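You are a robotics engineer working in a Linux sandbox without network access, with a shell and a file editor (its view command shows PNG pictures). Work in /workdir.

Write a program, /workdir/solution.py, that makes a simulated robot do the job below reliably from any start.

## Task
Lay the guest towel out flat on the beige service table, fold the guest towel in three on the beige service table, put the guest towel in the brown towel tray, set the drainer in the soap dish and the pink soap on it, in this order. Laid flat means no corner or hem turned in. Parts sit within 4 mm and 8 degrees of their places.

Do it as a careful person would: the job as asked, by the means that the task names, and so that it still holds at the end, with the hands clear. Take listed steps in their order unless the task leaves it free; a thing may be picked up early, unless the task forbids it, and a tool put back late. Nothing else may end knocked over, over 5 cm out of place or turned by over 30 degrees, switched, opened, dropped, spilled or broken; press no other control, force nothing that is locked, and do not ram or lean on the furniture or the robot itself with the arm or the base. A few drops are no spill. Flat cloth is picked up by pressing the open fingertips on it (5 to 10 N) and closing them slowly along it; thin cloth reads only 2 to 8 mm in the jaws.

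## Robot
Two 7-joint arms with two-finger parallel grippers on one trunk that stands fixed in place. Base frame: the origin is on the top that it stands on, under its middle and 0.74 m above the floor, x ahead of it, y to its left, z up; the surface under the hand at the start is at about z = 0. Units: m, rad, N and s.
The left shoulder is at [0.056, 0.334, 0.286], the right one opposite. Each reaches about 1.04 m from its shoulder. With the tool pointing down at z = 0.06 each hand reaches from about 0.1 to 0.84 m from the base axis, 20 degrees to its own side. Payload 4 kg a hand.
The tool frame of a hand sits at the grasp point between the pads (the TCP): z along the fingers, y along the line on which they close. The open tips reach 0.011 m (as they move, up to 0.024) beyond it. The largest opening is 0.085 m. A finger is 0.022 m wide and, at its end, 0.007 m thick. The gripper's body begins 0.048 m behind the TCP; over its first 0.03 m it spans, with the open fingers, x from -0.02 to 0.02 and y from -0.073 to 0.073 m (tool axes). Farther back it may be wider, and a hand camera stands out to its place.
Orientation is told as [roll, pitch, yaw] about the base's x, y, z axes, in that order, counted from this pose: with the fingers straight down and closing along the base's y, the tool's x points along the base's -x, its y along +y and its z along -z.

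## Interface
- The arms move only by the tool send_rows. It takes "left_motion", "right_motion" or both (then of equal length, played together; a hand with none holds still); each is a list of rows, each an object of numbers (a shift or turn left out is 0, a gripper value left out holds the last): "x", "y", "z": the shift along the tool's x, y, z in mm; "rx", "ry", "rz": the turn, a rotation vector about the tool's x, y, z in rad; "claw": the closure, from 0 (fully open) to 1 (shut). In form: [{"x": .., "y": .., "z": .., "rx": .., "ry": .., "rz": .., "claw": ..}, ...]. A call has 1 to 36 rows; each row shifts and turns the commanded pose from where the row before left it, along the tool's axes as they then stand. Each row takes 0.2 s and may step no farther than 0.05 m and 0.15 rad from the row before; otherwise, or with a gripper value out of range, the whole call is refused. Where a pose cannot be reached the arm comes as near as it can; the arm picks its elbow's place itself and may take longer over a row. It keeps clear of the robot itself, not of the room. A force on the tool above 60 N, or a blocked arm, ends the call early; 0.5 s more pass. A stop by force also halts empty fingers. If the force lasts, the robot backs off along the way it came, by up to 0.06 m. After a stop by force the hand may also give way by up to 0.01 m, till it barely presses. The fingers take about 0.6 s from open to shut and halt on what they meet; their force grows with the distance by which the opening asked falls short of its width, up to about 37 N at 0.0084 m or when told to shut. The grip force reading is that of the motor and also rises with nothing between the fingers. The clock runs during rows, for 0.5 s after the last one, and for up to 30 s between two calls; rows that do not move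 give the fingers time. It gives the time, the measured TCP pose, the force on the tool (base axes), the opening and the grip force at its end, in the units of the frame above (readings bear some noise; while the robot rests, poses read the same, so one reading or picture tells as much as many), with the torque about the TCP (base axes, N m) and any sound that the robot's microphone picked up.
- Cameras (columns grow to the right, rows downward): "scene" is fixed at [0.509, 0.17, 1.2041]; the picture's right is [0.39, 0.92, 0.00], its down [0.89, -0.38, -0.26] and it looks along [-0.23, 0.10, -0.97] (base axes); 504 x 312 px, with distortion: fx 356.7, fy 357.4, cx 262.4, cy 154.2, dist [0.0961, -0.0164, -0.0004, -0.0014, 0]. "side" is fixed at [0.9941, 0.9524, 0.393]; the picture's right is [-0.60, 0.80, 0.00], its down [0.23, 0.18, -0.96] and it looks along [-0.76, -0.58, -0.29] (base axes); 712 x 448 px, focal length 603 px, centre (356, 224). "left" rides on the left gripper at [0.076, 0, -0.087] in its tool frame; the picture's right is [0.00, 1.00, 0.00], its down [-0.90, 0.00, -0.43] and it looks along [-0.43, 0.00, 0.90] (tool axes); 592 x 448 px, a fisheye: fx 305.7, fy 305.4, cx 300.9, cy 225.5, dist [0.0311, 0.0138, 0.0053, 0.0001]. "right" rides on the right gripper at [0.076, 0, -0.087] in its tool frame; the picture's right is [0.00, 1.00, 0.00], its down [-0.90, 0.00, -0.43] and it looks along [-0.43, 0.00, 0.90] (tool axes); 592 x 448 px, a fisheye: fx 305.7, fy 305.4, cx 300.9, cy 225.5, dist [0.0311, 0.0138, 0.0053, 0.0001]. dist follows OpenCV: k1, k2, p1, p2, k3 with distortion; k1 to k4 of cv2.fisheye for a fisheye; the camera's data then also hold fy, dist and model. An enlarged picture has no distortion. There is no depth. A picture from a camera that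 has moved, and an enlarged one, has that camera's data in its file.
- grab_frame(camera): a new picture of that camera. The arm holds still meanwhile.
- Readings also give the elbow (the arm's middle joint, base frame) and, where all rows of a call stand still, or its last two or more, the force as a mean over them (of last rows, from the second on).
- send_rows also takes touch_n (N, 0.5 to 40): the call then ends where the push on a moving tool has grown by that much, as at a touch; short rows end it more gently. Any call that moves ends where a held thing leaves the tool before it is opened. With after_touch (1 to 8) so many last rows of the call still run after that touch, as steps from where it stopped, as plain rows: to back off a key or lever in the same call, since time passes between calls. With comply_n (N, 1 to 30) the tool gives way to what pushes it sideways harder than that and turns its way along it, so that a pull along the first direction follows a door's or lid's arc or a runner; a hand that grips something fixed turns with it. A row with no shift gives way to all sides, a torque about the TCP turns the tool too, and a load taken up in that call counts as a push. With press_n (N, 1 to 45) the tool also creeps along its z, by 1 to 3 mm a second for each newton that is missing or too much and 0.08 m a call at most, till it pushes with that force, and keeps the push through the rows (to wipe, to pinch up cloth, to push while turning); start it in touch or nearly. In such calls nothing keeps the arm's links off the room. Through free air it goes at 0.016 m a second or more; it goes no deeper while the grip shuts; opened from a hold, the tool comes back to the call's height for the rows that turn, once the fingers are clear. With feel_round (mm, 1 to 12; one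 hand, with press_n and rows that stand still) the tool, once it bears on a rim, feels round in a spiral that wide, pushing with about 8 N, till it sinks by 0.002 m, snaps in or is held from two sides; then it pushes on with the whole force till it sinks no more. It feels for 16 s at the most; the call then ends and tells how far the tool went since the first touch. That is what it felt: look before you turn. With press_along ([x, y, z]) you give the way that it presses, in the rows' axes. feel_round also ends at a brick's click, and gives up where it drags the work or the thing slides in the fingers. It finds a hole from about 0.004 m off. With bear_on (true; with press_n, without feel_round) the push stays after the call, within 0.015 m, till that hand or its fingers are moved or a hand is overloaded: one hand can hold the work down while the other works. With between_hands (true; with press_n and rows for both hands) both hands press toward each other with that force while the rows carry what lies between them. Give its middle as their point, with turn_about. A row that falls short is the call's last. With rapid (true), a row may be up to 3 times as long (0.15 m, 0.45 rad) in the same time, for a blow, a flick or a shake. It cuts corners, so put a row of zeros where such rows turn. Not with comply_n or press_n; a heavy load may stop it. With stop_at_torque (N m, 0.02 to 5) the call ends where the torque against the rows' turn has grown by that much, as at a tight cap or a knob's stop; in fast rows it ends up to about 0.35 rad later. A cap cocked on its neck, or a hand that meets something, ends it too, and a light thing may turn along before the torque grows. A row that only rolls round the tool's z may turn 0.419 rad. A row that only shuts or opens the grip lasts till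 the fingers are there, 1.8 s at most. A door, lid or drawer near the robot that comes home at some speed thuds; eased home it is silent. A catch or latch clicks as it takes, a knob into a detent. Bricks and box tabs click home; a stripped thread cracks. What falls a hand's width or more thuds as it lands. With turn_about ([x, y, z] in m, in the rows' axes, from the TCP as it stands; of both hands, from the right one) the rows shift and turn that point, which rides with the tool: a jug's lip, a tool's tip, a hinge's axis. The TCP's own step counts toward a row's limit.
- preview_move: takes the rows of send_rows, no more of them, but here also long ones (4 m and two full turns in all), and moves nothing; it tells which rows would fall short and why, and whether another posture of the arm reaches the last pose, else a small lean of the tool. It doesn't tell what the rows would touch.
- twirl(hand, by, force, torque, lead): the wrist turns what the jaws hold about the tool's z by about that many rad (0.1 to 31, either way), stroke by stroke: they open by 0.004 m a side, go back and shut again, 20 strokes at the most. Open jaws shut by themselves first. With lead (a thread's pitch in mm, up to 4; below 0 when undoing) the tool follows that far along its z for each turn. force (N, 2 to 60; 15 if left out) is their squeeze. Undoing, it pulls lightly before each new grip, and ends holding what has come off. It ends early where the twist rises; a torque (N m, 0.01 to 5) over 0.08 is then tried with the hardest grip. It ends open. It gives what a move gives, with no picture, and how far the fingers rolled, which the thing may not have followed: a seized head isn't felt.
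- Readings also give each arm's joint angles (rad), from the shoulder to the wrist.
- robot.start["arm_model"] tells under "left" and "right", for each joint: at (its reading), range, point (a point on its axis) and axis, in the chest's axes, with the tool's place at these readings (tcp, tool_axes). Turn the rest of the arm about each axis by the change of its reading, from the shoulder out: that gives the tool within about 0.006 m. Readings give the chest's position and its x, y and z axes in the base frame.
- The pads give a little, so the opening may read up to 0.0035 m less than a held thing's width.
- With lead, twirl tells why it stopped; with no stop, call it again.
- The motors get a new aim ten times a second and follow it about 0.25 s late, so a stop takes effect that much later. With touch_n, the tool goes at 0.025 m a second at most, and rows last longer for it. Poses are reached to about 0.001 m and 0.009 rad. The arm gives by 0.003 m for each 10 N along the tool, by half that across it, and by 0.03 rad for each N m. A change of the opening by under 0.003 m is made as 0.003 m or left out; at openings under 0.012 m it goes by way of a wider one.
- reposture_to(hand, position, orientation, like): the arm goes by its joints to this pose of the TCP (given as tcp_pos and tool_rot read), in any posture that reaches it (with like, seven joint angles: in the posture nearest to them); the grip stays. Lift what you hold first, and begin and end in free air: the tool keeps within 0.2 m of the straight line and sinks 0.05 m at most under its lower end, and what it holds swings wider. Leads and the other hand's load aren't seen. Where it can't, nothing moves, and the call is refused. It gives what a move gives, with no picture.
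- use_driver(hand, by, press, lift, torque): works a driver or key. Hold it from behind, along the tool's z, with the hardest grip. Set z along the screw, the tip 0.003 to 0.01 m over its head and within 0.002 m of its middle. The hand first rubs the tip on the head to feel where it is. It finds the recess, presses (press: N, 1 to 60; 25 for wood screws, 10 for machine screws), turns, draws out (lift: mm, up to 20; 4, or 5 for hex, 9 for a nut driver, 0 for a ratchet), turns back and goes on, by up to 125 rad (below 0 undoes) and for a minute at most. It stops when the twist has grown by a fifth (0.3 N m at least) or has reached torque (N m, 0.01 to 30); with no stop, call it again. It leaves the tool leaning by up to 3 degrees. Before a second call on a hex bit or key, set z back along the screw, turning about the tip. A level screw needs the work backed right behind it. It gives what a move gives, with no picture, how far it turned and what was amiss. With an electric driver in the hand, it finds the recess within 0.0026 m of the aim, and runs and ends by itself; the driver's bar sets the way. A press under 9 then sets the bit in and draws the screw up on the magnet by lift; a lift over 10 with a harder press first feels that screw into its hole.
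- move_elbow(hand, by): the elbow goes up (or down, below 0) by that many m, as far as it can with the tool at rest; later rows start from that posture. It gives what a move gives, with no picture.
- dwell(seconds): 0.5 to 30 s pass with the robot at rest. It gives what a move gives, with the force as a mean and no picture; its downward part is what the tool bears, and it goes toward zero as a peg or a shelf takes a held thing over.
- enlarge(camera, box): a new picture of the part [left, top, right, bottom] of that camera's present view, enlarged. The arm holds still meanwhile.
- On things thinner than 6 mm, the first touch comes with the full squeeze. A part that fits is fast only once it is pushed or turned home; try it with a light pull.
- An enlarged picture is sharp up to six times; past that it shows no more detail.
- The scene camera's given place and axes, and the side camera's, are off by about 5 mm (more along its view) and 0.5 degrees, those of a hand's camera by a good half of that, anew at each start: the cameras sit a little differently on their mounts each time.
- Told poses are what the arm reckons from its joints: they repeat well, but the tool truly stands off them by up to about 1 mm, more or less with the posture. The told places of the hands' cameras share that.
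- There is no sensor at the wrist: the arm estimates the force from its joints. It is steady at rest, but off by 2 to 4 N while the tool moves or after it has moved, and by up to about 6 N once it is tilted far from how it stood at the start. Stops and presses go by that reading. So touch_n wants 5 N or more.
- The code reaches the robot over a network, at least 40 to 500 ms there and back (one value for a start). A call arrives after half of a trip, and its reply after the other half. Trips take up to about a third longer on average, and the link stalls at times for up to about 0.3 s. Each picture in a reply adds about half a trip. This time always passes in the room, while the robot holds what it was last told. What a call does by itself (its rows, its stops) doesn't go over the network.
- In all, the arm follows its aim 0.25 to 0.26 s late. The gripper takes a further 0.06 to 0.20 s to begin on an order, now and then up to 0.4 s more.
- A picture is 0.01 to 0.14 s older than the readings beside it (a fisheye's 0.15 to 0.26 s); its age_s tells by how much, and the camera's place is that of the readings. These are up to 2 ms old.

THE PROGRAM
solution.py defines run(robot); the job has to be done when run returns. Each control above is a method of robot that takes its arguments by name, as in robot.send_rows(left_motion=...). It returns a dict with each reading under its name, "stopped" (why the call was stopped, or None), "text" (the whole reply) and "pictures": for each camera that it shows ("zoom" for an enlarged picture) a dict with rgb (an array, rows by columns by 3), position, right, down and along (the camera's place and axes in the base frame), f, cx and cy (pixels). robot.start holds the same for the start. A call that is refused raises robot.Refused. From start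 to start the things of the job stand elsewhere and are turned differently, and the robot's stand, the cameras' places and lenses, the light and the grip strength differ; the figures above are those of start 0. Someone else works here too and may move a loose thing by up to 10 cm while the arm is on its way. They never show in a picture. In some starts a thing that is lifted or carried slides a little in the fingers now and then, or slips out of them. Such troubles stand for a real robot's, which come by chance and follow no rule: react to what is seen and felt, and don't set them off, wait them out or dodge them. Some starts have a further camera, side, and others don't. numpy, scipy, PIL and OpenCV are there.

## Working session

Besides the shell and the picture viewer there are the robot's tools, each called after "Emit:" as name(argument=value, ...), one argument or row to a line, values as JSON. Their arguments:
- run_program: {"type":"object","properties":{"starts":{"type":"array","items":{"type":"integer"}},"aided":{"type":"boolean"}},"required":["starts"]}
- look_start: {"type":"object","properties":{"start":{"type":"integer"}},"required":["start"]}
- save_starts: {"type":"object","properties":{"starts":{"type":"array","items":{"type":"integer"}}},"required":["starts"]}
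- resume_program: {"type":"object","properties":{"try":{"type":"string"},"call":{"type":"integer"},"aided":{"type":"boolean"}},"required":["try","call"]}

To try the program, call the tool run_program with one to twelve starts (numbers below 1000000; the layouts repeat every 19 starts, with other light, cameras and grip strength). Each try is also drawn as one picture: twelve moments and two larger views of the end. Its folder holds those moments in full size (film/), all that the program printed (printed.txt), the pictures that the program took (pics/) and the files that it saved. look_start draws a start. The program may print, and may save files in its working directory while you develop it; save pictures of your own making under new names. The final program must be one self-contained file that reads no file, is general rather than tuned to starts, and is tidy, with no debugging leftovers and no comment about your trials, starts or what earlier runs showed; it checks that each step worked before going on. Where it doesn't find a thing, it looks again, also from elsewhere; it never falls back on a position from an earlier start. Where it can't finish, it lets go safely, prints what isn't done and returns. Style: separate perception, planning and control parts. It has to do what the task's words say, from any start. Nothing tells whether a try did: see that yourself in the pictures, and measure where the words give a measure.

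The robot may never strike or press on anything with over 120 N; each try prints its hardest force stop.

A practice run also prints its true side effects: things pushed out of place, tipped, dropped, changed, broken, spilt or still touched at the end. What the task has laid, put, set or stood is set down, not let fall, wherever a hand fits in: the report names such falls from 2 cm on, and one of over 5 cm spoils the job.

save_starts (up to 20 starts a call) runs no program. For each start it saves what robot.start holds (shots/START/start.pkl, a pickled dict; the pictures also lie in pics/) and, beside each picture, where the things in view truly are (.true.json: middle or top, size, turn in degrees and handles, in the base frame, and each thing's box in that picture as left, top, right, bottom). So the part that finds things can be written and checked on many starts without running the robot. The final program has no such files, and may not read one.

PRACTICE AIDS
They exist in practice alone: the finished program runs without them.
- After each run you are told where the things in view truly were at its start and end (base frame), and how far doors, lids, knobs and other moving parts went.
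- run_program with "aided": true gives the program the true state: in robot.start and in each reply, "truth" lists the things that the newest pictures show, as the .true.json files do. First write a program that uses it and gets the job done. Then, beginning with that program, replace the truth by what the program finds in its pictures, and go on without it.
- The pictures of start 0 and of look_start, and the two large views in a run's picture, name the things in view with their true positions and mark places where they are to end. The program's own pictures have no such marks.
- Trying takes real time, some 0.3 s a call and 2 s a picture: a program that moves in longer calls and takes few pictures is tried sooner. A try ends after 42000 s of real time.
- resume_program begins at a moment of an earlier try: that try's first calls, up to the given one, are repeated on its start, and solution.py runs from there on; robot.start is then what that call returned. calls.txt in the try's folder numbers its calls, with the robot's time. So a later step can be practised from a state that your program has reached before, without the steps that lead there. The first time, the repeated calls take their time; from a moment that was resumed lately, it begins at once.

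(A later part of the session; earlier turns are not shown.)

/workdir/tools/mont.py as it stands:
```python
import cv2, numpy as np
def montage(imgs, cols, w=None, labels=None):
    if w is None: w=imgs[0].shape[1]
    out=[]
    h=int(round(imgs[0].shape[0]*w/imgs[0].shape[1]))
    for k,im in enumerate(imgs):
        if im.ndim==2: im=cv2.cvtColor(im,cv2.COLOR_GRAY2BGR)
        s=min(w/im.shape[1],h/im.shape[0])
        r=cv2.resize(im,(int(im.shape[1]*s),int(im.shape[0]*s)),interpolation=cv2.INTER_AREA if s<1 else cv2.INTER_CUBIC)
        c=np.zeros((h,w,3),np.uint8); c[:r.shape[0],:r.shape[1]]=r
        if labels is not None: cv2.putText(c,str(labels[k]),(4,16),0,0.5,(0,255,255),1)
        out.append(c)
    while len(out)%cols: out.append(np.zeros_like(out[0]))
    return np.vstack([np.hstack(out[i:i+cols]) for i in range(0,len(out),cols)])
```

Emit:
run_program(
  starts=[1019,1020,1021,1022,1023,1024,1025,1026,1027,1028,1029,1030],
)

```text
start 1019: the program ran to its end; ended at 402 s after 180 calls; force stops 0; side effects: none; picture: runs/024_start1019/film.png
truly, at the start (base frame, m): guest towel middle [0.3, 0.199, 0.024], its own corners [[0.414, 0.151, 0.007], [0.405, 0.256, 0.007], [0.198, 0.271, 0.024], [0.171, 0.149, 0.048]], 26% lying open; beige service table top [0.33, -0.15, 0.0], turned 90.0 degrees; towel tray top [0.469, -0.41, 0.004], turned 69.0 degrees; soap drainer middle [0.58, 0.214, 0.014], turned 180.0 degrees; guest soap middle [0.58, 0.294, 0.015], turned 180.0 degrees; laundry tub middle [0.299, 0.202, 0.033], turned 86.0 degrees; soap tray middle [0.58, 0.2, 0.006], turned 90.0 degrees; soap dish middle [0.58, 0.12, 0.012], turned 180.0 degrees
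truly, at the end (base frame, m): guest towel middle [0.481, -0.396, 0.013], its own corners [[0.384, -0.276, 0.017], [0.623, -0.408, 0.015], [0.576, -0.518, 0.025], [0.328, -0.406, 0.022]], 37% lying open; beige service table top [0.33, -0.15, 0.0], turned 90.0 degrees; towel tray top [0.469, -0.41, 0.004], turned 69.0 degrees; soap drainer middle [0.581, 0.119, 0.019], turned -180.0 degrees; guest soap middle [0.581, 0.12, 0.04], turned -180.0 degrees; brown towel tray middle [0.469, -0.41, 0.011], turned 69.0 degrees; laundry tub middle [0.29, 0.202, 0.033], turned 86.0 degrees; soap tray middle [0.58, 0.2, 0.006], turned 90.0 degrees
The job is done.

start 1020: the program ran to its end; ended at 2247 s after 956 calls; force stops 11, the hardest at 76 N; side effects: laundry tub was pushed out of place; laundry tub was dropped, not set down; picture: runs/024_start1020/film.png
truly, at the start (base frame, m): guest towel middle [0.291, 0.197, 0.024], its own corners [[0.406, 0.15, 0.007], [0.396, 0.255, 0.007], [0.189, 0.267, 0.024], [0.163, 0.145, 0.048]], 26% lying open; beige service table top [0.33, -0.15, 0.0], turned 90.0 degrees; towel tray top [0.501, -0.38, 0.004], turned 108.0 degrees; soap drainer middle [0.58, 0.214, 0.014], turned 180.0 degrees; guest soap middle [0.58, 0.294, 0.015], turned 180.0 degrees; soap tray middle [0.58, 0.2, 0.006], turned 90.0 degrees; soap dish middle [0.58, 0.12, 0.012], turned 180.0 degrees; laundry tub middle [0.29, 0.199, 0.033], turned 86.0 degrees
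truly, at the end (base frame, m): guest towel middle [0.371, -0.124, 0.018], its own corners [[0.228, -0.163, 0.016], [0.19, -0.057, 0.062], [0.521, 0.045, 0.003], [0.595, -0.175, 0.036]], 66% lying open; beige service table top [0.33, -0.15, 0.0], turned 90.0 degrees; towel tray top [0.501, -0.38, 0.004], turned 108.0 degrees; soap drainer middle [0.58, 0.207, 0.014], turned -180.0 degrees; guest soap middle [0.58, 0.296, 0.015], turned -180.0 degrees; brown towel tray middle [0.501, -0.38, 0.011], turned 108.0 degrees; soap tray middle [0.58, 0.202, 0.006], turned 90.0 degrees
nch came up empty
Trying again: a pinch came up empty
Trying again: stopped in row 2 (left hand): the force on the tool passed its limit at 60 N (the readings are from after the stop); the commanded pose is now the measured one
Trying again: stopped in row 2 (left hand): the force on the tool passed its limit at 60 N (the readings are from after the stop); the commanded pose is now the measured one
Trying again: a pinch came up empty
Trying again: a pinch came up empty
Trying again: a pinch came up empty
Trying again: stopped in row 19 (left hand): the force on the tool passed its limit at 76 N (the readings are from after the stop); the commanded pose is now the measured one
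Trying again: stopped in row 19 (right hand): the force on the tool passed its limit at 61 N (the readings are from after the stop); the commanded pose is now the measured one
Trying again: the towel is not where it was seen
Trying again: stopped in row 2 (left hand): the force on the tool passed its limit at 60 N (the readings are from after the stop); the commanded pose is now the measured one
Trying again: the towel is not where it was seen
Trying again: stopped in row 2 (left hand): the force on the tool passed its limit at 60 N (the readings are from after the stop); the commanded pose is now the measured one
Trying again: stopped in row 2 (left hand): the force on the tool passed its limit at 60 N (the readings are from after the stop); the commanded pose is now the measured one
Trying again: stopped in row 2 (left hand): the force on the tool passed its limit at 60 N (the readings are from after the stop); the commanded pose is now the measured one
Trying again: the towel is not where it was seen
Trying again: the towel is not where it was seen
Trying again: a pinch came up empty
Trying again: the towel is not where it was seen
Trying again: the towel is not where it was seen
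Trying again: the towel is not where it was seen
Trying again: a pinch came up empty
Trying again: stopped in row 2 (right hand): the force on the tool passed its limit at 60 N (the readings are from after the stop); the commanded pose is now the measured one
Trying again: the towel is not where it was seen
Trying again: stopped in row 2 (right hand): the force on the tool passed its limit at 64 N (the readings are from after the stop); the commanded pose is now the measured one
Not done: lay the towel out flat; fold it in three; put it in the tray; set the drainer in the dish; set the soap on the drainer

start 1021: the program ran to its end; ended at 433 s after 182 calls; force stops 0; side effects: none; picture: runs/024_start1021/film.png
truly, at the start (base frame, m): guest towel middle [0.332, 0.214, 0.024], its own corners [[0.447, 0.168, 0.007], [0.436, 0.273, 0.007], [0.229, 0.283, 0.024], [0.204, 0.161, 0.048]], 26% lying open; beige service table top [0.33, -0.15, 0.0], turned 90.0 degrees; towel tray top [0.498, -0.501, 0.004], turned 100.0 degrees; soap drainer middle [0.58, 0.214, 0.014], turned 180.0 degrees; guest soap middle [0.58, 0.294, 0.015], turned 180.0 degrees; laundry tub middle [0.331, 0.216, 0.033], turned 87.0 degrees; soap tray middle [0.58, 0.2, 0.006], turned 90.0 degrees; soap dish middle [0.58, 0.12, 0.012], turned 180.0 degrees
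truly, at the end (base frame, m): guest towel middle [0.495, -0.494, 0.017], its own corners [[0.362, -0.487, 0.007], [0.6, -0.417, 0.015], [0.638, -0.529, 0.036], [0.376, -0.585, 0.015]], 35% lying open; beige service table top [0.33, -0.15, 0.0], turned 90.0 degrees; towel tray top [0.498, -0.501, 0.004], turned 100.0 degrees; soap drainer middle [0.579, 0.12, 0.019], turned 180.0 degrees; guest soap middle [0.578, 0.12, 0.04], turned 180.0 degrees; brown towel tray middle [0.498, -0.501, 0.011], turned 100.0 degrees; laundry tub middle [0.327, 0.216, 0.033], turned 87.0 degrees; soap tray middle [0.58, 0.2, 0.006], turned 90.0 degrees
The job is done.

start 1022: the program ran to its end; ended at 373 s after 174 calls; force stops 0; side effects: none; picture: runs/024_start1022/film.png
truly, at the start (base frame, m): guest towel middle [0.321, 0.192, 0.024], its own corners [[0.444, 0.21, 0.007], [0.382, 0.295, 0.007], [0.197, 0.201, 0.024], [0.237, 0.083, 0.048]], 27% lying open; beige service table top [0.33, -0.15, 0.0], turned 90.0 degrees; towel tray top [0.515, -0.406, 0.004], turned 103.0 degrees; soap drainer middle [0.58, 0.214, 0.014], turned 180.0 degrees; guest soap middle [0.58, 0.294, 0.015], turned 180.0 degrees; laundry tub middle [0.319, 0.194, 0.033], turned 117.0 degrees; soap dish middle [0.58, 0.12, 0.012], turned 180.0 degrees; soap tray middle [0.58, 0.2, 0.006], turned 90.0 degrees
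truly, at the end (base frame, m): guest towel middle [0.516, -0.414, 0.013], its own corners [[0.629, -0.301, 0.013], [0.372, -0.394, 0.028], [0.401, -0.511, 0.015], [0.657, -0.411, 0.013]], 38% lying open; beige service table top [0.33, -0.15, 0.0], turned 90.0 degrees; towel tray top [0.515, -0.406, 0.004], turned 103.0 degrees; soap drainer middle [0.578, 0.118, 0.019], turned -180.0 degrees; guest soap middle [0.577, 0.119, 0.04], turned -180.0 degrees; brown towel tray middle [0.515, -0.406, 0.011], turned 103.0 degrees; laundry tub middle [0.321, 0.195, 0.033], turned 117.0 degrees; soap tray middle [0.58, 0.2, 0.006], turned 90.0 degrees
The job is done.

start 1023: the program ran to its end; ended at 421 s after 212 calls; force stops 0; side effects: none; picture: runs/024_start1023/film.png
truly, at the start (base frame, m): guest towel middle [0.296, 0.195, 0.024], its own corners [[0.419, 0.189, 0.007], [0.376, 0.284, 0.007], [0.176, 0.228, 0.024], [0.192, 0.104, 0.048]], 26% lying open; beige service table top [0.33, -0.15, 0.0], turned 90.0 degrees; towel tray top [0.501, -0.512, 0.004], turned 103.0 degrees; soap drainer middle [0.58, 0.214, 0.014], turned 180.0 degrees; guest soap middle [0.58, 0.294, 0.015], turned 180.0 degrees; soap tray middle [0.58, 0.2, 0.006], turned 90.0 degrees; laundry tub middle [0.294, 0.197, 0.033], turned 106.0 degrees; soap dish middle [0.58, 0.12, 0.012], turned 180.0 degrees
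truly, at the end (base frame, m): guest towel middle [0.506, -0.514, 0.014], its own corners [[0.654, -0.534, 0.022], [0.39, -0.597, 0.017], [0.356, -0.487, 0.025], [0.62, -0.416, 0.029]], 37% lying open; beige service table top [0.33, -0.15, 0.0], turned 90.0 degrees; towel tray top [0.501, -0.512, 0.004], turned 103.0 degrees; soap drainer middle [0.579, 0.12, 0.019], turned -180.0 degrees; guest soap middle [0.578, 0.119, 0.04], turned -180.0 degrees; brown towel tray middle [0.501, -0.512, 0.011], turned 103.0 degrees; laundry tub middle [0.307, 0.199, 0.033], turned 106.0 degrees; soap tray middle [0.58, 0.2, 0.006], turned 90.0 degrees
Trying again: the soap is not where it was seen
The job is done.

start 1024: the program ran to its end; ended at 533 s after 214 calls; force stops 0; side effects: none; picture: runs/024_start1024/film.png
truly, at the start (base frame, m): guest towel middle [0.304, 0.207, 0.024], its own corners [[0.427, 0.188, 0.007], [0.393, 0.287, 0.007], [0.188, 0.252, 0.024], [0.191, 0.128, 0.048]], 26% lying open; beige service table top [0.33, -0.15, 0.0], turned 90.0 degrees; towel tray top [0.469, -0.421, 0.004], turned 111.0 degrees; soap drainer middle [0.58, 0.214, 0.014], turned 180.0 degrees; guest soap middle [0.58, 0.294, 0.015], turned 180.0 degrees; soap dish middle [0.58, 0.12, 0.012], turned 180.0 degrees; soap tray middle [0.58, 0.2, 0.006], turned 90.0 degrees; laundry tub middle [0.303, 0.209, 0.033], turned 100.0 degrees; brown towel tray middle [0.469, -0.421, 0.011], turned 111.0 degrees
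truly, at the end (base frame, m): guest towel middle [0.479, -0.427, 0.014], its own corners [[0.583, -0.308, 0.017], [0.343, -0.415, 0.03], [0.379, -0.525, 0.016], [0.618, -0.418, 0.015]], 37% lying open; beige service table top [0.33, -0.15, 0.0], turned 90.0 degrees; towel tray top [0.469, -0.421, 0.004], turned 111.0 degrees; soap drainer middle [0.579, 0.12, 0.019], turned 179.0 degrees; guest soap middle [0.578, 0.119, 0.04], turned 179.0 degrees; brown towel tray middle [0.469, -0.421, 0.011], turned 111.0 degrees; laundry tub middle [0.305, 0.209, 0.033], turned 100.0 degrees; soap tray middle [0.58, 0.2, 0.006], turned 90.0 degrees
The job is done.

start 1025: the program ran to its end; ended at 345 s after 166 calls; force stops 0; side effects: none; picture: runs/024_start1025/film.png
truly, at the start (base frame, m): guest towel middle [0.255, 0.202, 0.024], its own corners [[0.359, 0.136, 0.007], [0.368, 0.241, 0.007], [0.166, 0.289, 0.024], [0.119, 0.174, 0.048]], 26% lying open; beige service table top [0.33, -0.15, 0.0], turned 90.0 degrees; towel tray top [0.495, -0.499, 0.004], turned 98.0 degrees; soap drainer middle [0.58, 0.214, 0.014], turned 180.0 degrees; guest soap middle [0.58, 0.294, 0.015], turned 180.0 degrees; soap tray middle [0.58, 0.2, 0.006], turned 90.0 degrees; soap dish middle [0.58, 0.12, 0.012], turned 180.0 degrees; laundry tub middle [0.254, 0.205, 0.033], turned 76.0 degrees
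truly, at the end (base frame, m): guest towel middle [0.483, -0.495, 0.013], its own corners [[0.597, -0.394, 0.015], [0.336, -0.48, 0.013], [0.364, -0.597, 0.024], [0.632, -0.54, 0.029]], 38% lying open; beige service table top [0.33, -0.15, 0.0], turned 90.0 degrees; towel tray top [0.495, -0.499, 0.004], turned 98.0 degrees; soap drainer middle [0.58, 0.12, 0.019], turned -180.0 degrees; guest soap middle [0.579, 0.12, 0.04], turned -180.0 degrees; brown towel tray middle [0.495, -0.499, 0.011], turned 98.0 degrees; laundry tub middle [0.238, 0.21, 0.033], turned 76.0 degrees; soap tray middle [0.58, 0.2, 0.006], turned 90.0 degrees
The job is done.

start 1026: the program ran to its end; ended at 751 s after 339 calls; force stops 0; side effects: none; picture: runs/024_start1026/film.png
truly, at the start (base frame, m): guest towel middle [0.077, 0.527, 0.024], its own corners [[0.2, 0.541, 0.007], [0.141, 0.628, 0.007], [-0.047, 0.54, 0.024], [-0.012, 0.42, 0.048]], 27% lying open; beige service table top [0.18, 0.2, 0.0], turned 90.0 degrees; towel tray top [0.324, -0.174, 0.004], turned 96.0 degrees; soap drainer middle [0.43, 0.564, 0.014], turned 180.0 degrees; guest soap middle [0.43, 0.644, 0.015], turned 180.0 degrees; soap dish middle [0.43, 0.47, 0.012], turned 180.0 degrees; soap tray middle [0.43, 0.55, 0.006], turned 90.0 degrees; brown towel tray middle [0.324, -0.174, 0.011], turned 96.0 degrees
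truly, at the end (base frame, m): guest towel middle [0.314, -0.169, 0.013], its own corners [[0.452, -0.091, 0.015], [0.178, -0.133, 0.013], [0.186, -0.249, 0.03], [0.456, -0.202, 0.03]], 38% lying open; beige service table top [0.18, 0.2, 0.0], turned 90.0 degrees; towel tray top [0.324, -0.177, 0.004], turned 95.0 degrees; soap drainer middle [0.428, 0.471, 0.019], turned -180.0 degrees; guest soap middle [0.428, 0.472, 0.04], turned 180.0 degrees; soap dish middle [0.429, 0.47, 0.012], turned -180.0 degrees; soap tray middle [0.43, 0.55, 0.006], turned 90.0 degrees; brown towel tray middle [0.324, -0.177, 0.011], turned 95.0 degrees
The job is done.

start 1027: the program ran to its end; ended at 423 s after 204 calls; force stops 0; side effects: none; picture: runs/024_start1027/film.png
truly, at the start (base frame, m): guest towel middle [0.288, 0.183, 0.024], its own corners [[0.411, 0.2, 0.007], [0.35, 0.286, 0.007], [0.164, 0.192, 0.024], [0.203, 0.074, 0.048]], 27% lying open; beige service table top [0.33, -0.15, 0.0], turned 90.0 degrees; towel tray top [0.489, -0.467, 0.004], turned 72.0 degrees; soap drainer middle [0.58, 0.214, 0.014], turned 180.0 degrees; guest soap middle [0.58, 0.294, 0.015], turned 180.0 degrees; laundry tub middle [0.287, 0.185, 0.033], turned 117.0 degrees; soap dish middle [0.58, 0.12, 0.012], turned 180.0 degrees; soap tray middle [0.58, 0.2, 0.006], turned 90.0 degrees
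truly, at the end (base frame, m): guest towel middle [0.499, -0.48, 0.013], its own corners [[0.652, -0.445, 0.033], [0.387, -0.377, 0.029], [0.346, -0.485, 0.018], [0.606, -0.568, 0.017]], 36% lying open; beige service table top [0.33, -0.15, 0.0], turned 90.0 degrees; towel tray top [0.489, -0.467, 0.004], turned 72.0 degrees; soap drainer middle [0.58, 0.12, 0.019], turned 179.0 degrees; guest soap middle [0.579, 0.121, 0.04], turned 180.0 degrees; brown towel tray middle [0.489, -0.467, 0.011], turned 72.0 degrees; laundry tub middle [0.294, 0.188, 0.033], turned 117.0 degrees; soap tray middle [0.58, 0.2, 0.006], turned 90.0 degrees
The job is done.

start 1028: the program ran to its end; ended at 703 s after 324 calls; force stops 0; side effects: none; picture: runs/024_start1028/film.png
truly, at the start (base frame, m): guest towel middle [0.278, 0.201, 0.024], its own corners [[0.39, 0.149, 0.007], [0.385, 0.254, 0.007], [0.179, 0.276, 0.024], [0.147, 0.156, 0.048]], 26% lying open; beige service table top [0.33, -0.15, 0.0], turned 90.0 degrees; towel tray top [0.469, -0.415, 0.004], turned 92.0 degrees; soap drainer middle [0.58, 0.214, 0.014], turned 180.0 degrees; guest soap middle [0.58, 0.294, 0.015], turned 180.0 degrees; soap tray middle [0.58, 0.2, 0.006], turned 90.0 degrees; laundry tub middle [0.277, 0.203, 0.033], turned 84.0 degrees; soap dish middle [0.58, 0.12, 0.012], turned 180.0 degrees
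truly, at the end (base frame, m): guest towel middle [0.465, -0.417, 0.014], its own corners [[0.606, -0.352, 0.011], [0.332, -0.369, 0.014], [0.346, -0.5, 0.036], [0.615, -0.463, 0.023]], 36% lying open; beige service table top [0.33, -0.15, 0.0], turned 90.0 degrees; towel tray top [0.469, -0.415, 0.004], turned 92.0 degrees; soap drainer middle [0.58, 0.119, 0.019], turned -180.0 degrees; guest soap middle [0.58, 0.119, 0.04], turned 180.0 degrees; brown towel tray middle [0.469, -0.415, 0.011], turned 92.0 degrees; laundry tub middle [0.267, 0.205, 0.033], turned 84.0 degrees; soap tray middle [0.58, 0.2, 0.006], turned 90.0 degrees
Trying again: a pinch came up empty
The job is done.

start 1029: the program ran to its end; ended at 385 s after 189 calls; force stops 0; side effects: none; picture: runs/024_start1029/film.png
truly, at the start (base frame, m): guest towel middle [0.264, 0.175, 0.024], its own corners [[0.352, 0.087, 0.007], [0.383, 0.188, 0.007], [0.196, 0.279, 0.024], [0.125, 0.176, 0.048]], 27% lying open; beige service table top [0.33, -0.15, 0.0], turned 90.0 degrees; towel tray top [0.495, -0.434, 0.004], turned 105.0 degrees; soap drainer middle [0.58, 0.214, 0.014], turned 180.0 degrees; guest soap middle [0.58, 0.294, 0.015], turned 180.0 degrees; laundry tub middle [0.264, 0.177, 0.033], turned 64.0 degrees; soap tray middle [0.58, 0.2, 0.006], turned 90.0 degrees; soap dish middle [0.58, 0.12, 0.012], turned 180.0 degrees
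truly, at the end (base frame, m): guest towel middle [0.508, -0.434, 0.015], its own corners [[0.395, -0.544, 0.016], [0.648, -0.435, 0.013], [0.616, -0.33, 0.046], [0.356, -0.41, 0.032]], 35% lying open; beige service table top [0.33, -0.15, 0.0], turned 90.0 degrees; towel tray top [0.495, -0.434, 0.004], turned 105.0 degrees; soap drainer middle [0.58, 0.12, 0.019], turned 180.0 degrees; guest soap middle [0.578, 0.12, 0.04], turned 179.0 degrees; brown towel tray middle [0.495, -0.434, 0.011], turned 105.0 degrees; laundry tub middle [0.26, 0.179, 0.033], turned 64.0 degrees; soap tray middle [0.58, 0.2, 0.006], turned 90.0 degrees
The job is done.

start 1030: the program ran to its end; ended at 391 s after 196 calls; force stops 0; side effects: none; picture: runs/024_start1030/film.png
truly, at the start (base frame, m): guest towel middle [0.324, 0.195, 0.024], its own corners [[0.447, 0.19, 0.007], [0.403, 0.285, 0.007], [0.204, 0.227, 0.024], [0.22, 0.103, 0.048]], 27% lying open; beige service table top [0.33, -0.15, 0.0], turned 90.0 degrees; towel tray top [0.477, -0.377, 0.004], turned 107.0 degrees; soap drainer middle [0.58, 0.214, 0.014], turned 180.0 degrees; guest soap middle [0.58, 0.294, 0.015], turned 180.0 degrees; laundry tub middle [0.322, 0.197, 0.033], turned 106.0 degrees; soap dish middle [0.58, 0.12, 0.012], turned 180.0 degrees; soap tray middle [0.58, 0.2, 0.006], turned 90.0 degrees
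truly, at the end (base frame, m): guest towel middle [0.461, -0.374, 0.015], its own corners [[0.563, -0.259, 0.015], [0.314, -0.382, 0.013], [0.363, -0.49, 0.027], [0.613, -0.382, 0.033]], 36% lying open; beige service table top [0.33, -0.15, 0.0], turned 90.0 degrees; towel tray top [0.477, -0.377, 0.004], turned 107.0 degrees; soap drainer middle [0.579, 0.119, 0.019], turned -180.0 degrees; guest soap middle [0.579, 0.12, 0.04], turned 180.0 degrees; brown towel tray middle [0.477, -0.377, 0.011], turned 107.0 degrees; laundry tub middle [0.323, 0.197, 0.033], turned 106.0 degrees; soap tray middle [0.58, 0.2, 0.006], turned 90.0 degrees
The job is done.
```

View /workdir/runs/024_start1020/film.png

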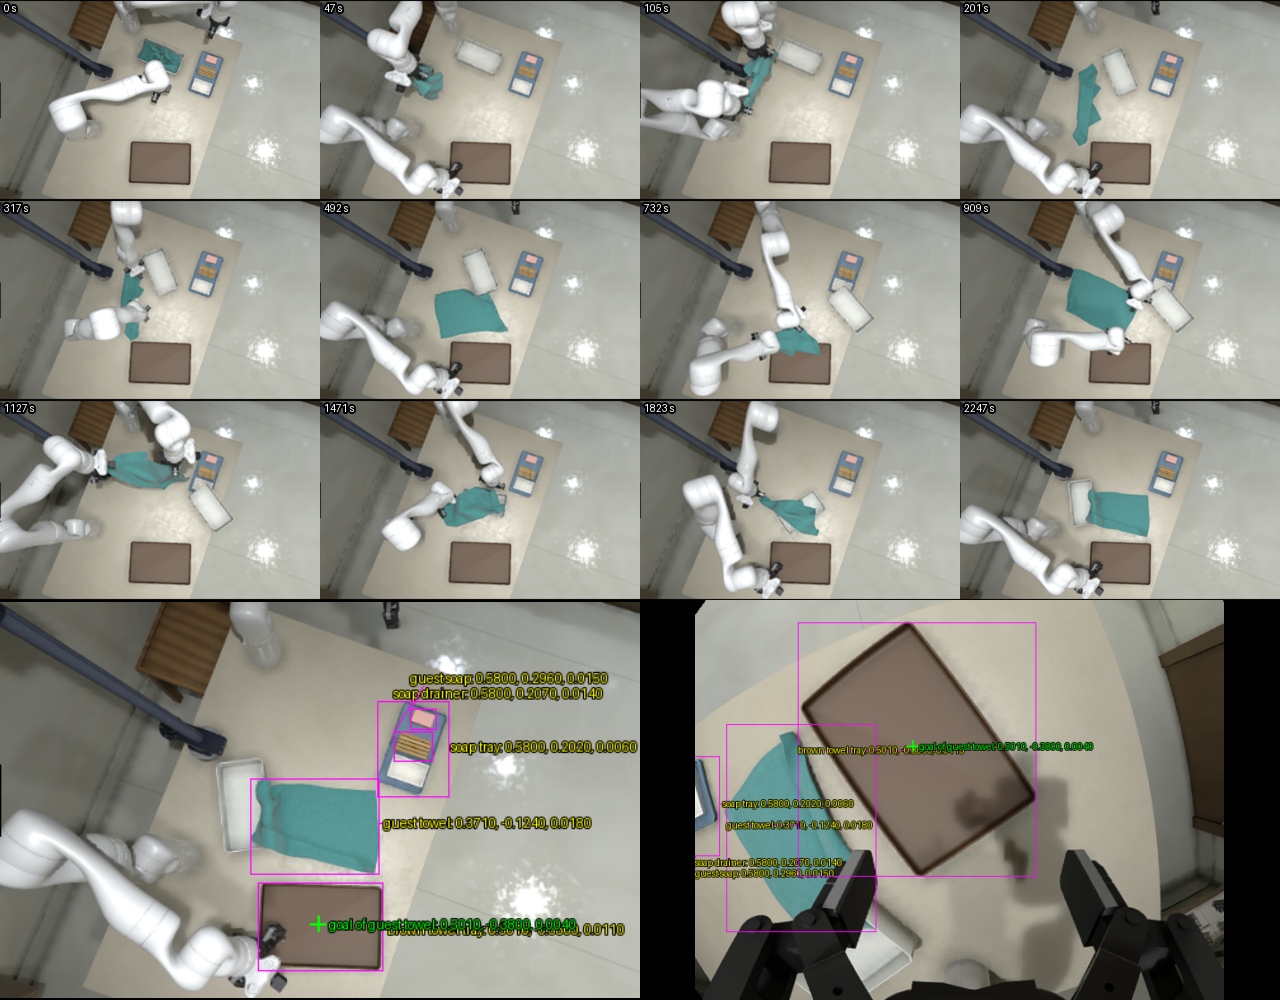

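```bash
cd /workdir; cat runs/024_start1020/printed.txt | cut -c1-150; head -c 9000 runs/024_start1020/calls.txt; ls runs/024_start1020; ls runs/024_start1020/pics | head -60; cat tools/plain.py tools/late.py tools/seq.py
```

```text
Trying again: the towel is not where it was seen
Trying again: the load slipped out of the fingers
Trying again: stopped in row 14 (left hand): the force on the tool passed its limit at 64 N (the readings are from after the stop); the commanded pose
Trying again: a pinch came up empty
Trying again: a pinch came up empty
Trying again: a pinch came up empty
Trying again: stopped in row 2 (left hand): the force on the tool passed its limit at 60 N (the readings are from after the stop); the commanded pose 
Trying again: stopped in row 2 (left hand): the force on the tool passed its limit at 60 N (the readings are from after the stop); the commanded pose 
Trying again: a pinch came up empty
Trying again: a pinch came up empty
Trying again: a pinch came up empty
Trying again: stopped in row 19 (left hand): the force on the tool passed its limit at 76 N (the readings are from after the stop); the commanded pose
Trying again: stopped in row 19 (right hand): the force on the tool passed its limit at 61 N (the readings are from after the stop); the commanded pos
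Trying again: the towel is not where it was seen
Trying again: stopped in row 2 (left hand): the force on the tool passed its limit at 60 N (the readings are from after the stop); the commanded pose 
Trying again: the towel is not where it was seen
Trying again: stopped in row 2 (left hand): the force on the tool passed its limit at 60 N (the readings are from after the stop); the commanded pose 
Trying again: stopped in row 2 (left hand): the force on the tool passed its limit at 60 N (the readings are from after the stop); the commanded pose 
Trying again: stopped in row 2 (left hand): the force on the tool passed its limit at 60 N (the readings are from after the stop); the commanded pose 
Trying again: the towel is not where it was seen
Trying again: the towel is not where it was seen
Trying again: a pinch came up empty
Trying again: the towel is not where it was seen
Trying again: the towel is not where it was seen
Trying again: the towel is not where it was seen
Trying again: a pinch came up empty
Trying again: stopped in row 2 (right hand): the force on the tool passed its limit at 60 N (the readings are from after the stop); the commanded pose
Trying again: the towel is not where it was seen
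Trying again: stopped in row 2 (right hand): the force on the tool passed its limit at 64 N (the readings are from after the stop); the commanded pose
Not done: lay the towel out flat; fold it in three; put it in the tray; set the drainer in the dish; set the soap on the drainer
1 7.5 s reposture_to
2 16.1 s reposture_to
3 16.1 s grab_frame
4 20.0 s send_rows
5 20.1 s grab_frame
6 20.2 s grab_frame
7 24.0 s send_rows
8 24.1 s grab_frame
9 24.3 s grab_frame
10 27.6 s send_rows
11 27.7 s grab_frame
12 32.1 s send_rows
13 32.2 s grab_frame
14 33.3 s send_rows
15 33.4 s grab_frame
16 35.5 s send_rows
17 35.5 s grab_frame
18 36.5 s send_rows
19 39.3 s send_rows
20 41.8 s send_rows
21 42.7 s send_rows
22 47.0 s send_rows
23 51.2 s send_rows
24 52.4 s send_rows
25 53.6 s send_rows
26 55.7 s send_rows
27 55.7 s grab_frame
28 68.1 s send_rows
29 68.1 s grab_frame
30 68.2 s grab_frame
31 69.1 s send_rows
32 69.8 s send_rows
33 73.4 s send_rows
34 74.1 s reposture_to
35 75.7 s reposture_to
36 79.4 s send_rows
37 79.4 s grab_frame
38 84.2 s send_rows
39 84.3 s grab_frame
40 84.4 s grab_frame
41 86.3 s send_rows
42 88.1 s send_rows
43 90.1 s send_rows
44 92.7 s send_rows
45 94.2 s send_rows
46 99.5 s send_rows
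47 101.0 s send_rows
48 104.8 s send_rows
49 109.2 s send_rows
50 111.2 s send_rows
51 112.6 s send_rows
52 113.3 s send_rows
53 114.1 s send_rows
54 118.0 s send_rows
55 119.1 s reposture_to
56 120.1 s reposture_to
57 124.0 s send_rows
58 124.0 s grab_frame
59 132.8 s send_rows
60 132.9 s grab_frame
61 134.0 s send_rows
62 136.2 s send_rows
63 142.4 s send_rows
64 144.0 s send_rows
65 145.5 s send_rows
66 146.3 s send_rows
67 150.0 s send_rows
68 155.0 s send_rows
69 156.2 s send_rows
70 157.5 s send_rows
71 159.8 s send_rows
72 159.8 s grab_frame
73 164.7 s send_rows
74 164.8 s grab_frame
75 164.9 s grab_frame
76 166.7 s send_rows
77 168.7 s send_rows
78 170.9 s send_rows
79 173.0 s send_rows
80 174.7 s send_rows
81 179.9 s send_rows
82 181.9 s send_rows
83 184.3 s send_rows
84 187.7 s send_rows
85 190.5 s send_rows
86 192.4 s send_rows
87 193.6 s send_rows
88 194.8 s send_rows
89 198.9 s send_rows
90 201.1 s reposture_to
91 204.7 s reposture_to
92 207.7 s send_rows
93 207.8 s grab_frame
94 212.8 s send_rows
95 212.8 s grab_frame
96 212.9 s grab_frame
97 213.9 s send_rows
98 215.8 s send_rows
99 217.8 s send_rows
100 224.2 s send_rows
101 226.0 s send_rows
102 227.6 s send_rows
103 228.4 s send_rows
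104 230.4 s send_rows
105 231.6 s send_rows
106 232.7 s send_rows
107 236.8 s send_rows
108 238.5 s reposture_to
109 239.3 s reposture_to
110 242.2 s send_rows
111 242.3 s grab_frame
112 247.4 s send_rows
113 247.4 s grab_frame
114 247.6 s grab_frame
115 248.6 s send_rows
116 250.1 s send_rows
117 252.1 s send_rows
118 258.5 s send_rows
119 260.3 s send_rows
120 261.9 s send_rows
121 262.6 s send_rows
122 264.8 s send_rows
123 266.3 s send_rows
124 267.5 s send_rows
125 272.4 s send_rows
126 273.3 s reposture_to
127 274.1 s reposture_to
128 276.9 s send_rows
129 277.0 s grab_frame
130 281.7 s send_rows
131 281.8 s grab_frame
132 282.8 s send_rows
133 284.2 s send_rows
134 285.5 s send_rows
135 286.3 s send_rows
136 288.2 s send_rows
137 289.3 s send_rows
138 293.2 s send_rows
139 294.0 s reposture_to
140 294.9 s reposture_to
141 298.4 s send_rows
142 298.4 s grab_frame
143 304.7 s send_rows
144 304.8 s grab_frame
145 305.0 s grab_frame
146 306.0 s send_rows
147 308.1 s send_rows
148 310.2 s send_rows
149 316.5 s send_rows
150 318.3 s send_rows
151 323.9 s send_rows
152 324.8 s send_rows
153 330.4 s send_rows
154 331.3 s send_rows
155 333.2 s send_rows
156 334.0 s send_rows
157 340.0 s send_rows
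158 343.8 s send_rows
159 346.2 s send_rows
160 349.9 s send_rows
161 351.1 s send_rows
162 352.5 s send_rows
163 356.0 s send_rows
164 356.0 s grab_frame
165 361.9 s send_rows
166 362.0 s grab_frame
167 362.1 s grab_frame
168 363.1 s send_rows
169 365.3 s send_rows
170 367.0 s send_rows
171 373.7 s send_rows
172 375.9 s send_rows
173 381.5 s send_rows
174 382.4 s send_rows
175 384.0 s send_rows
176 384.7 s send_rows
177 388.3 s send_rows
178 389.7 s send_rows
179 391.2 s send_rows
180 395.5 s send_rows
181 396.8 s send_rows
182 398.3 s send_rows
183 402.1 s send_rows
184 402.1 s grab_frame
185 406.9 s send_rows
186 406.9 s grab_frame
187 407.0 s grab_frame
188 408.8 s send_rows
189 410.9 s send_rows
190 413.0 s send_rows
191 419.2 s send_rows
192 421.7 s send_rows
193 427.3 s send_rows
194 428.2 s send_rows
195 433.8 s send_rows
196 434.7 s send_rows
197 435.9 s send_rows
198 436.6 s send_rows
199 441.4 s send_rows
200 442.7 s send_rows
201 444.9 s send_rows
202 448.4 s send_rows
203 449.7 s send_rows
204 451.0 s send_rows
205 456.2 s send_rows
206 456.2 s grab_frame
207 461.1 s send_rows
208 461.1 s grab_frame
209 461.2 s grab_frame
210 462.4 s send_rows
211 463.9 s send_rows
212 465.0 s send_rows
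213 468.7 s send_rows
214 474.1 s reposture_to
215 476.0 s reposture_to
216 479.5 s send_rows
217 479.6 s grab_frame
218 484.3 s send_rows
219 484.3 s grab_frame
220 484.5 s grab_frame
221 485.6 s send_rows
222 486.9 s send_rows
223 488.6 s send_rows
224 492.0 s send_rows
225 493.9 s reposture_to
226 494.8 s reposture_to
227 498.5 s send_rows
228 498.5 s grab_frame
229 504.6 s send_rows
230 504.6 s grab_frame
231 506.4 s send_rows
232 508.6 s send_rows
233 511.1 s send_rows
234 511.9 s send_rows
235 518.0 s send_rows
236 523.0 s send_rows
237 524.2 s send_rows
238 525.4 s send_rows
239 527.7 s send_rows
240 527.7 s grab_frame
241 531.4 s send_rows
242 531.4 s grab_frame
243 531.6 s grab_frame
244 532.6 s send_rows
245 534.6 s send_rows
246 536.9 s send_rows
247 543.6 s send_rows
248 545.0 s send_rows
249 550.7 s send_rows
250 551.6 s send_rows
251 553.2 s send_rows
252 554.3 s send_rows
253 556.2 s send_rows
254 557.6 s send_rows
255 559.5 s send_rows
256 565.6 s send_rows
257 566.5 s reposture_to
258 569.5 s reposture_to
259 573.7 s send_rows
260 573.8 s grab_frame
261 579.3 s send_rows
262 579.4 s grab_frame
263 579.5 s grab_frame
264 581.2 s send_rows
265 583.1 s send_rows
266 585.4 s send_rows
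267 587.1 s send_rows
268 588.9 s send_rows
269 594.8 s send_rows
270 596.7 s send_rows
271 598.2 s send_rows
272 602.8 s send_rows
273 604.1 s send_rows
274 605.6 s send_rows
275 608.2 s send_rows
276 608.3 s grab_frame
277 610.3 s send_rows
278 610.4 s grab_frame
279 620.1 s send_rows
280 620.1 s grab_frame
281 621.3 s send_rows
282 623.5 s send_rows
283 629.8 s send_rows
284 630.8 s send_rows
285 635.5 s send_rows
286 640.4 s send_rows
287 641.7 s send_rows
288 642.8 s send_rows
289 645.4 s send_rows
290 645.4 s grab_frame
291 649.4 s send_rows
292 649.4 s grab_frame
293 649.5 s grab_frame
294 650.6 s send_rows
295 652.5 s send_rows
296 654.3 s send_rows
297 664.9 s send_rows
298 671.2 s send_rows
299 676.8 s send_rows
300 682.3 s send_rows
301 687.9 s send_rows
302 693.4 s send_rows
303 699.0 s send_rows
304 700.0 s send_rows
305 704.5 s send_rows
306 711.9 s send_rows
307 715.0 s send_rows
308 718.4 s send_rows
309 719.7 s send_rows
310 721.0 s send_rows
311 724.3 s send_rows
312 724.4 s grab_frame
313 727.6 s send_rows
314 727.7 s grab_frame
315 732.4 s send_rows
316 732.4 s grab_frame
317 732.5 s grab_frame
318 733.7 s send_rows
319 735.9 s send_rows
320 737.7 s send_rows
321 744.1 s send_rows
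322 745.9 s send_rows
323 747.6 s send_rows
324 748.4 s send_rows
325 754.8 s send_rows
326 758.7 s send_rows
327 763.4 s send_rows
328 766.6 s send_rows
329 767.9 s send_rows
330 770.1 s send_rows
331 773.8 s send_rows
332 773.8 s grab_frame
333 778.1 s send_rows
334 778.2 s grab_frame
335 778.3 s grab_frame
336 780.1 s send_rows
337 782.2 s send_rows
338 784.3 s send_rows
339 790.7 s send_rows
340 797.9 s send_rows
341 799.3 s send_rows
342 800.8 s send_rows
343 804.4 s send_rows
344 805.6 s send_rows
345 807.1 s send_rows
346 811.9 s send_rows
347 813.9 s send_rows
348 815.2 s send_rows
349 818.2 s send_rows
350 818.2 s grab_frame
351 820.4 s send_rows
352 820.4 s grab_frame
353 826.7 s send_rows
354 826.7 s grab_frame
355 826.8 s grab_frame
356 828.4 s send_rows
357 830.5 s send_rows
358 832.4 s send_rows
359 835.8 s send_rows
360 836.7 s send_rows
361 841.2 s send_rows
362 843.3 s send_rows
363 845.8 s send_rows
364 848.8 s send_rows
365 850.0 s send_rows
366 851.4 s send_rows
367 855.1 s send_rows
368 855.1 s grab_frame
369 863.3 s send_rows
370 863.4 s grab_frame
371 863.5 s grab_frame
372 865.2 s send_rows
373 867.3 s send_rows
374 869.5 s send_rows
375 875.8 s send_rows
376 877.9 s send_rows
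377 879.3 s send_rows
378 880.2 s send_rows
379 885.4 s send_rows
380 887.6 s send_rows
381 889.7 s send_rows
382 892.9 s send_rows
383 894.2 s send_rows
384 896.4 s send_rows
385 901.7 s send_rows
386 901.8 s grab_frame
387 909.2 s send_rows
388 909.3 s grab_frame
389 909.4 s grab_frame
390 910.6 s send_rows
391 912.7 s send_rows
392 914.8 s send_rows
393 921.4 s send_rows
394 924.0 s send_rows
395 925.6 s send_rows
396 927.1 s send_rows
397 933.0 s send_rows
398 938.1 s send_rows
399 940.1 s send_rows
400 942.2 s send_rows
401 945.9 s send_rows
402 946.0 s grab_frame
403 951.8 s send_rows
404 951.8 s grab_frame
405 952.0 s grab_frame
406 953.1 s send_rows
407 955.2 s send_rows
408 957.2 s send_rows
409 963.5 s send_rows
410 966.7 s send_rowcalls.txt
film
film.png
pics
printed.txt
solution.py
000_left.json
000_left.png
000_right.json
000_right.png
000_scene.json
000_scene.png
000_side.json
000_side.png
005_scene.json
005_scene.png
007_left.json
007_left.png
008_scene.json
008_scene.png
010_right.json
010_right.png
011_scene.json
011_scene.png
013_left.json
013_left.png
016_left.json
016_left.png
018_left.json
018_left.png
020_left.json
020_left.png
033_left.json
033_left.png
036_right.json
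036_right.png
037_left.json
037_left.png
046_left.json
046_left.png
048_left.json
048_left.png
049_right.json
049_right.png
073_left.json
073_left.png
076_left.json
076_left.png
091_left.json
091_left.png
093_right.json
093_right.png
094_left.json
094_left.png
1006_right.json
1006_right.png
1008_left.json
1008_left.png
1009_right.json
1009_right.png
116_right.json
116_right.png
119_left.json
119_left.png
120_right.json
120_right.png
# top views of the towel looks of an unaided run -> runs/*/top_XX.jpg
exec(open('/workdir/dev/off.py').read())
def top_picture(view, centre, half=0.3, res=0.0015):
    n = int(2*half/res); X, Y = np.meshgrid(centre[0]+half-res*np.arange(n), centre[1]+half-res*np.arange(n), indexing='ij')
    return view.sample(view.rgb, np.stack([X, Y, 0*X+0.005], -1))[..., ::-1].astype(np.uint8).copy()
for d in sorted(glob.glob(f'/workdir/runs/{int(sys.argv[1]):03d}_*')):
    s=d.split('start')[-1]
    calls=[l.split() for l in open(d+'/calls.txt') if l[0].isdigit()]; grabs=[c for c in calls if c[3]=='grab_frame']
    F=[f for f in sorted(glob.glob(d+'/pics/*.png'),key=lambda f:int(f.split('/')[-1].split('_')[0])) if not f.split('/')[-1].startswith('000')]
    n=0; line=[]; last=None
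    for c,f in zip(grabs,F):
        if 'scene' in f: continue
        v=load(f)
        if v.place[2]<0.28: continue
        o=Outline.find(v,0.005)
        if o is None or not o.seen.all(): continue
        if last is not None and int(c[0])-last[0]<=4 and norm(o.centre-last[1])<0.02: last=(int(c[0]),o.centre); continue
        last=(int(c[0]),o.centre)
        im=top_picture(v,o.box.centre); flat=o.is_flat()
        cv2.putText(im,f"s{s} #{c[0]} {'FLAT' if flat else ''} {o.box.length:.3f}x{o.box.width:.3f}",(4,16),0,0.55,(0,0,0),2)
        cv2.imwrite(f'{d}/top_{n:02d}.jpg',im); line.append(f"{n}:{'F' if flat else ''}{o.area/0.1215:.2f}"); n+=1
    print(s,len(grabs),len(F),' '.join(line),flush=True)
# the hand pictures of a try from a call on
import sys,glob,os; sys.path.insert(0,os.path.dirname(__file__))
from mont import *
d=f'/workdir/runs/{int(sys.argv[1]):03d}_start{sys.argv[2]}'; a,b=int(sys.argv[3]),int(sys.argv[4])
calls=[l.split() for l in open(d+'/calls.txt') if l[0].isdigit()]; grabs=[c for c in calls if c[3]=='grab_frame']
F=[f for f in sorted(glob.glob(d+'/pics/*.png'),key=lambda f:int(f.split('/')[-1].split('_')[0])) if not f.split('/')[-1].startswith('000')]
ims=[]
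for c,f in zip(grabs,F):
    if a<=int(c[0])<=b:
        im=cv2.imread(f); cv2.putText(im,f'#{c[0]} {os.path.basename(f)}',(4,24),0,0.8,(0,0,255),2); ims.append(im)
w=int(sys.argv[5]) if len(sys.argv)>5 else 310
cv2.imwrite('/workdir/view/m.jpg',montage(ims,1900//w,w),[1,88])
print(' '.join(f'{c[0]}{c[3][0]}' for c in calls if a<=int(c[0])<=b))
import sys,glob,os; sys.path.insert(0,os.path.dirname(__file__))
from mont import *
# seq.py run width start[:a:b] ...
ims=[]
for a in sys.argv[3:]:
    s,*r=a.split(':'); F=sorted(glob.glob(f'/workdir/runs/{int(sys.argv[1]):03d}_start{s}/top_*.jpg'))
    ims+=[cv2.imread(f) for f in (F[int(r[0]):int(r[1]) or None] if r else F)]
w=int(sys.argv[2]); cv2.imwrite('/workdir/view/m.jpg',montage(ims,1900//w,w),[1,88])
```

```bash
cd /workdir; python3 tools/late.py 24 1020 26 112 470; ls runs/024_start1020/film
```

```text
26s 27g 28s 29g 30g 31s 32s 33s 34r 35r 36s 37g 38s 39g 40g 41s 42s 43s 44s 45s 46s 47s 48s 49s 50s 51s 52s 53s 54s 55r 56r 57s 58g 59s 60g 61s 62s 63s 64s 65s 66s 67s 68s 69s 70s 71s 72g 73s 74g 75g 76s 77s 78s 79s 80s 81s 82s 83s 84s 85s 86s 87s 88s 89s 90r 91r 92s 93g 94s 95g 96g 97s 98s 99s 100s 101s 102s 103s 104s 105s 106s 107s 108r 109r 110s 111g 112s
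00_0s.png
01_47s.png
02_105s.png
03_201s.png
04_317s.png
05_492s.png
06_732s.png
07_909s.png
08_1127s.png
09_1471s.png
10_1823s.png
11_2247s.png
```

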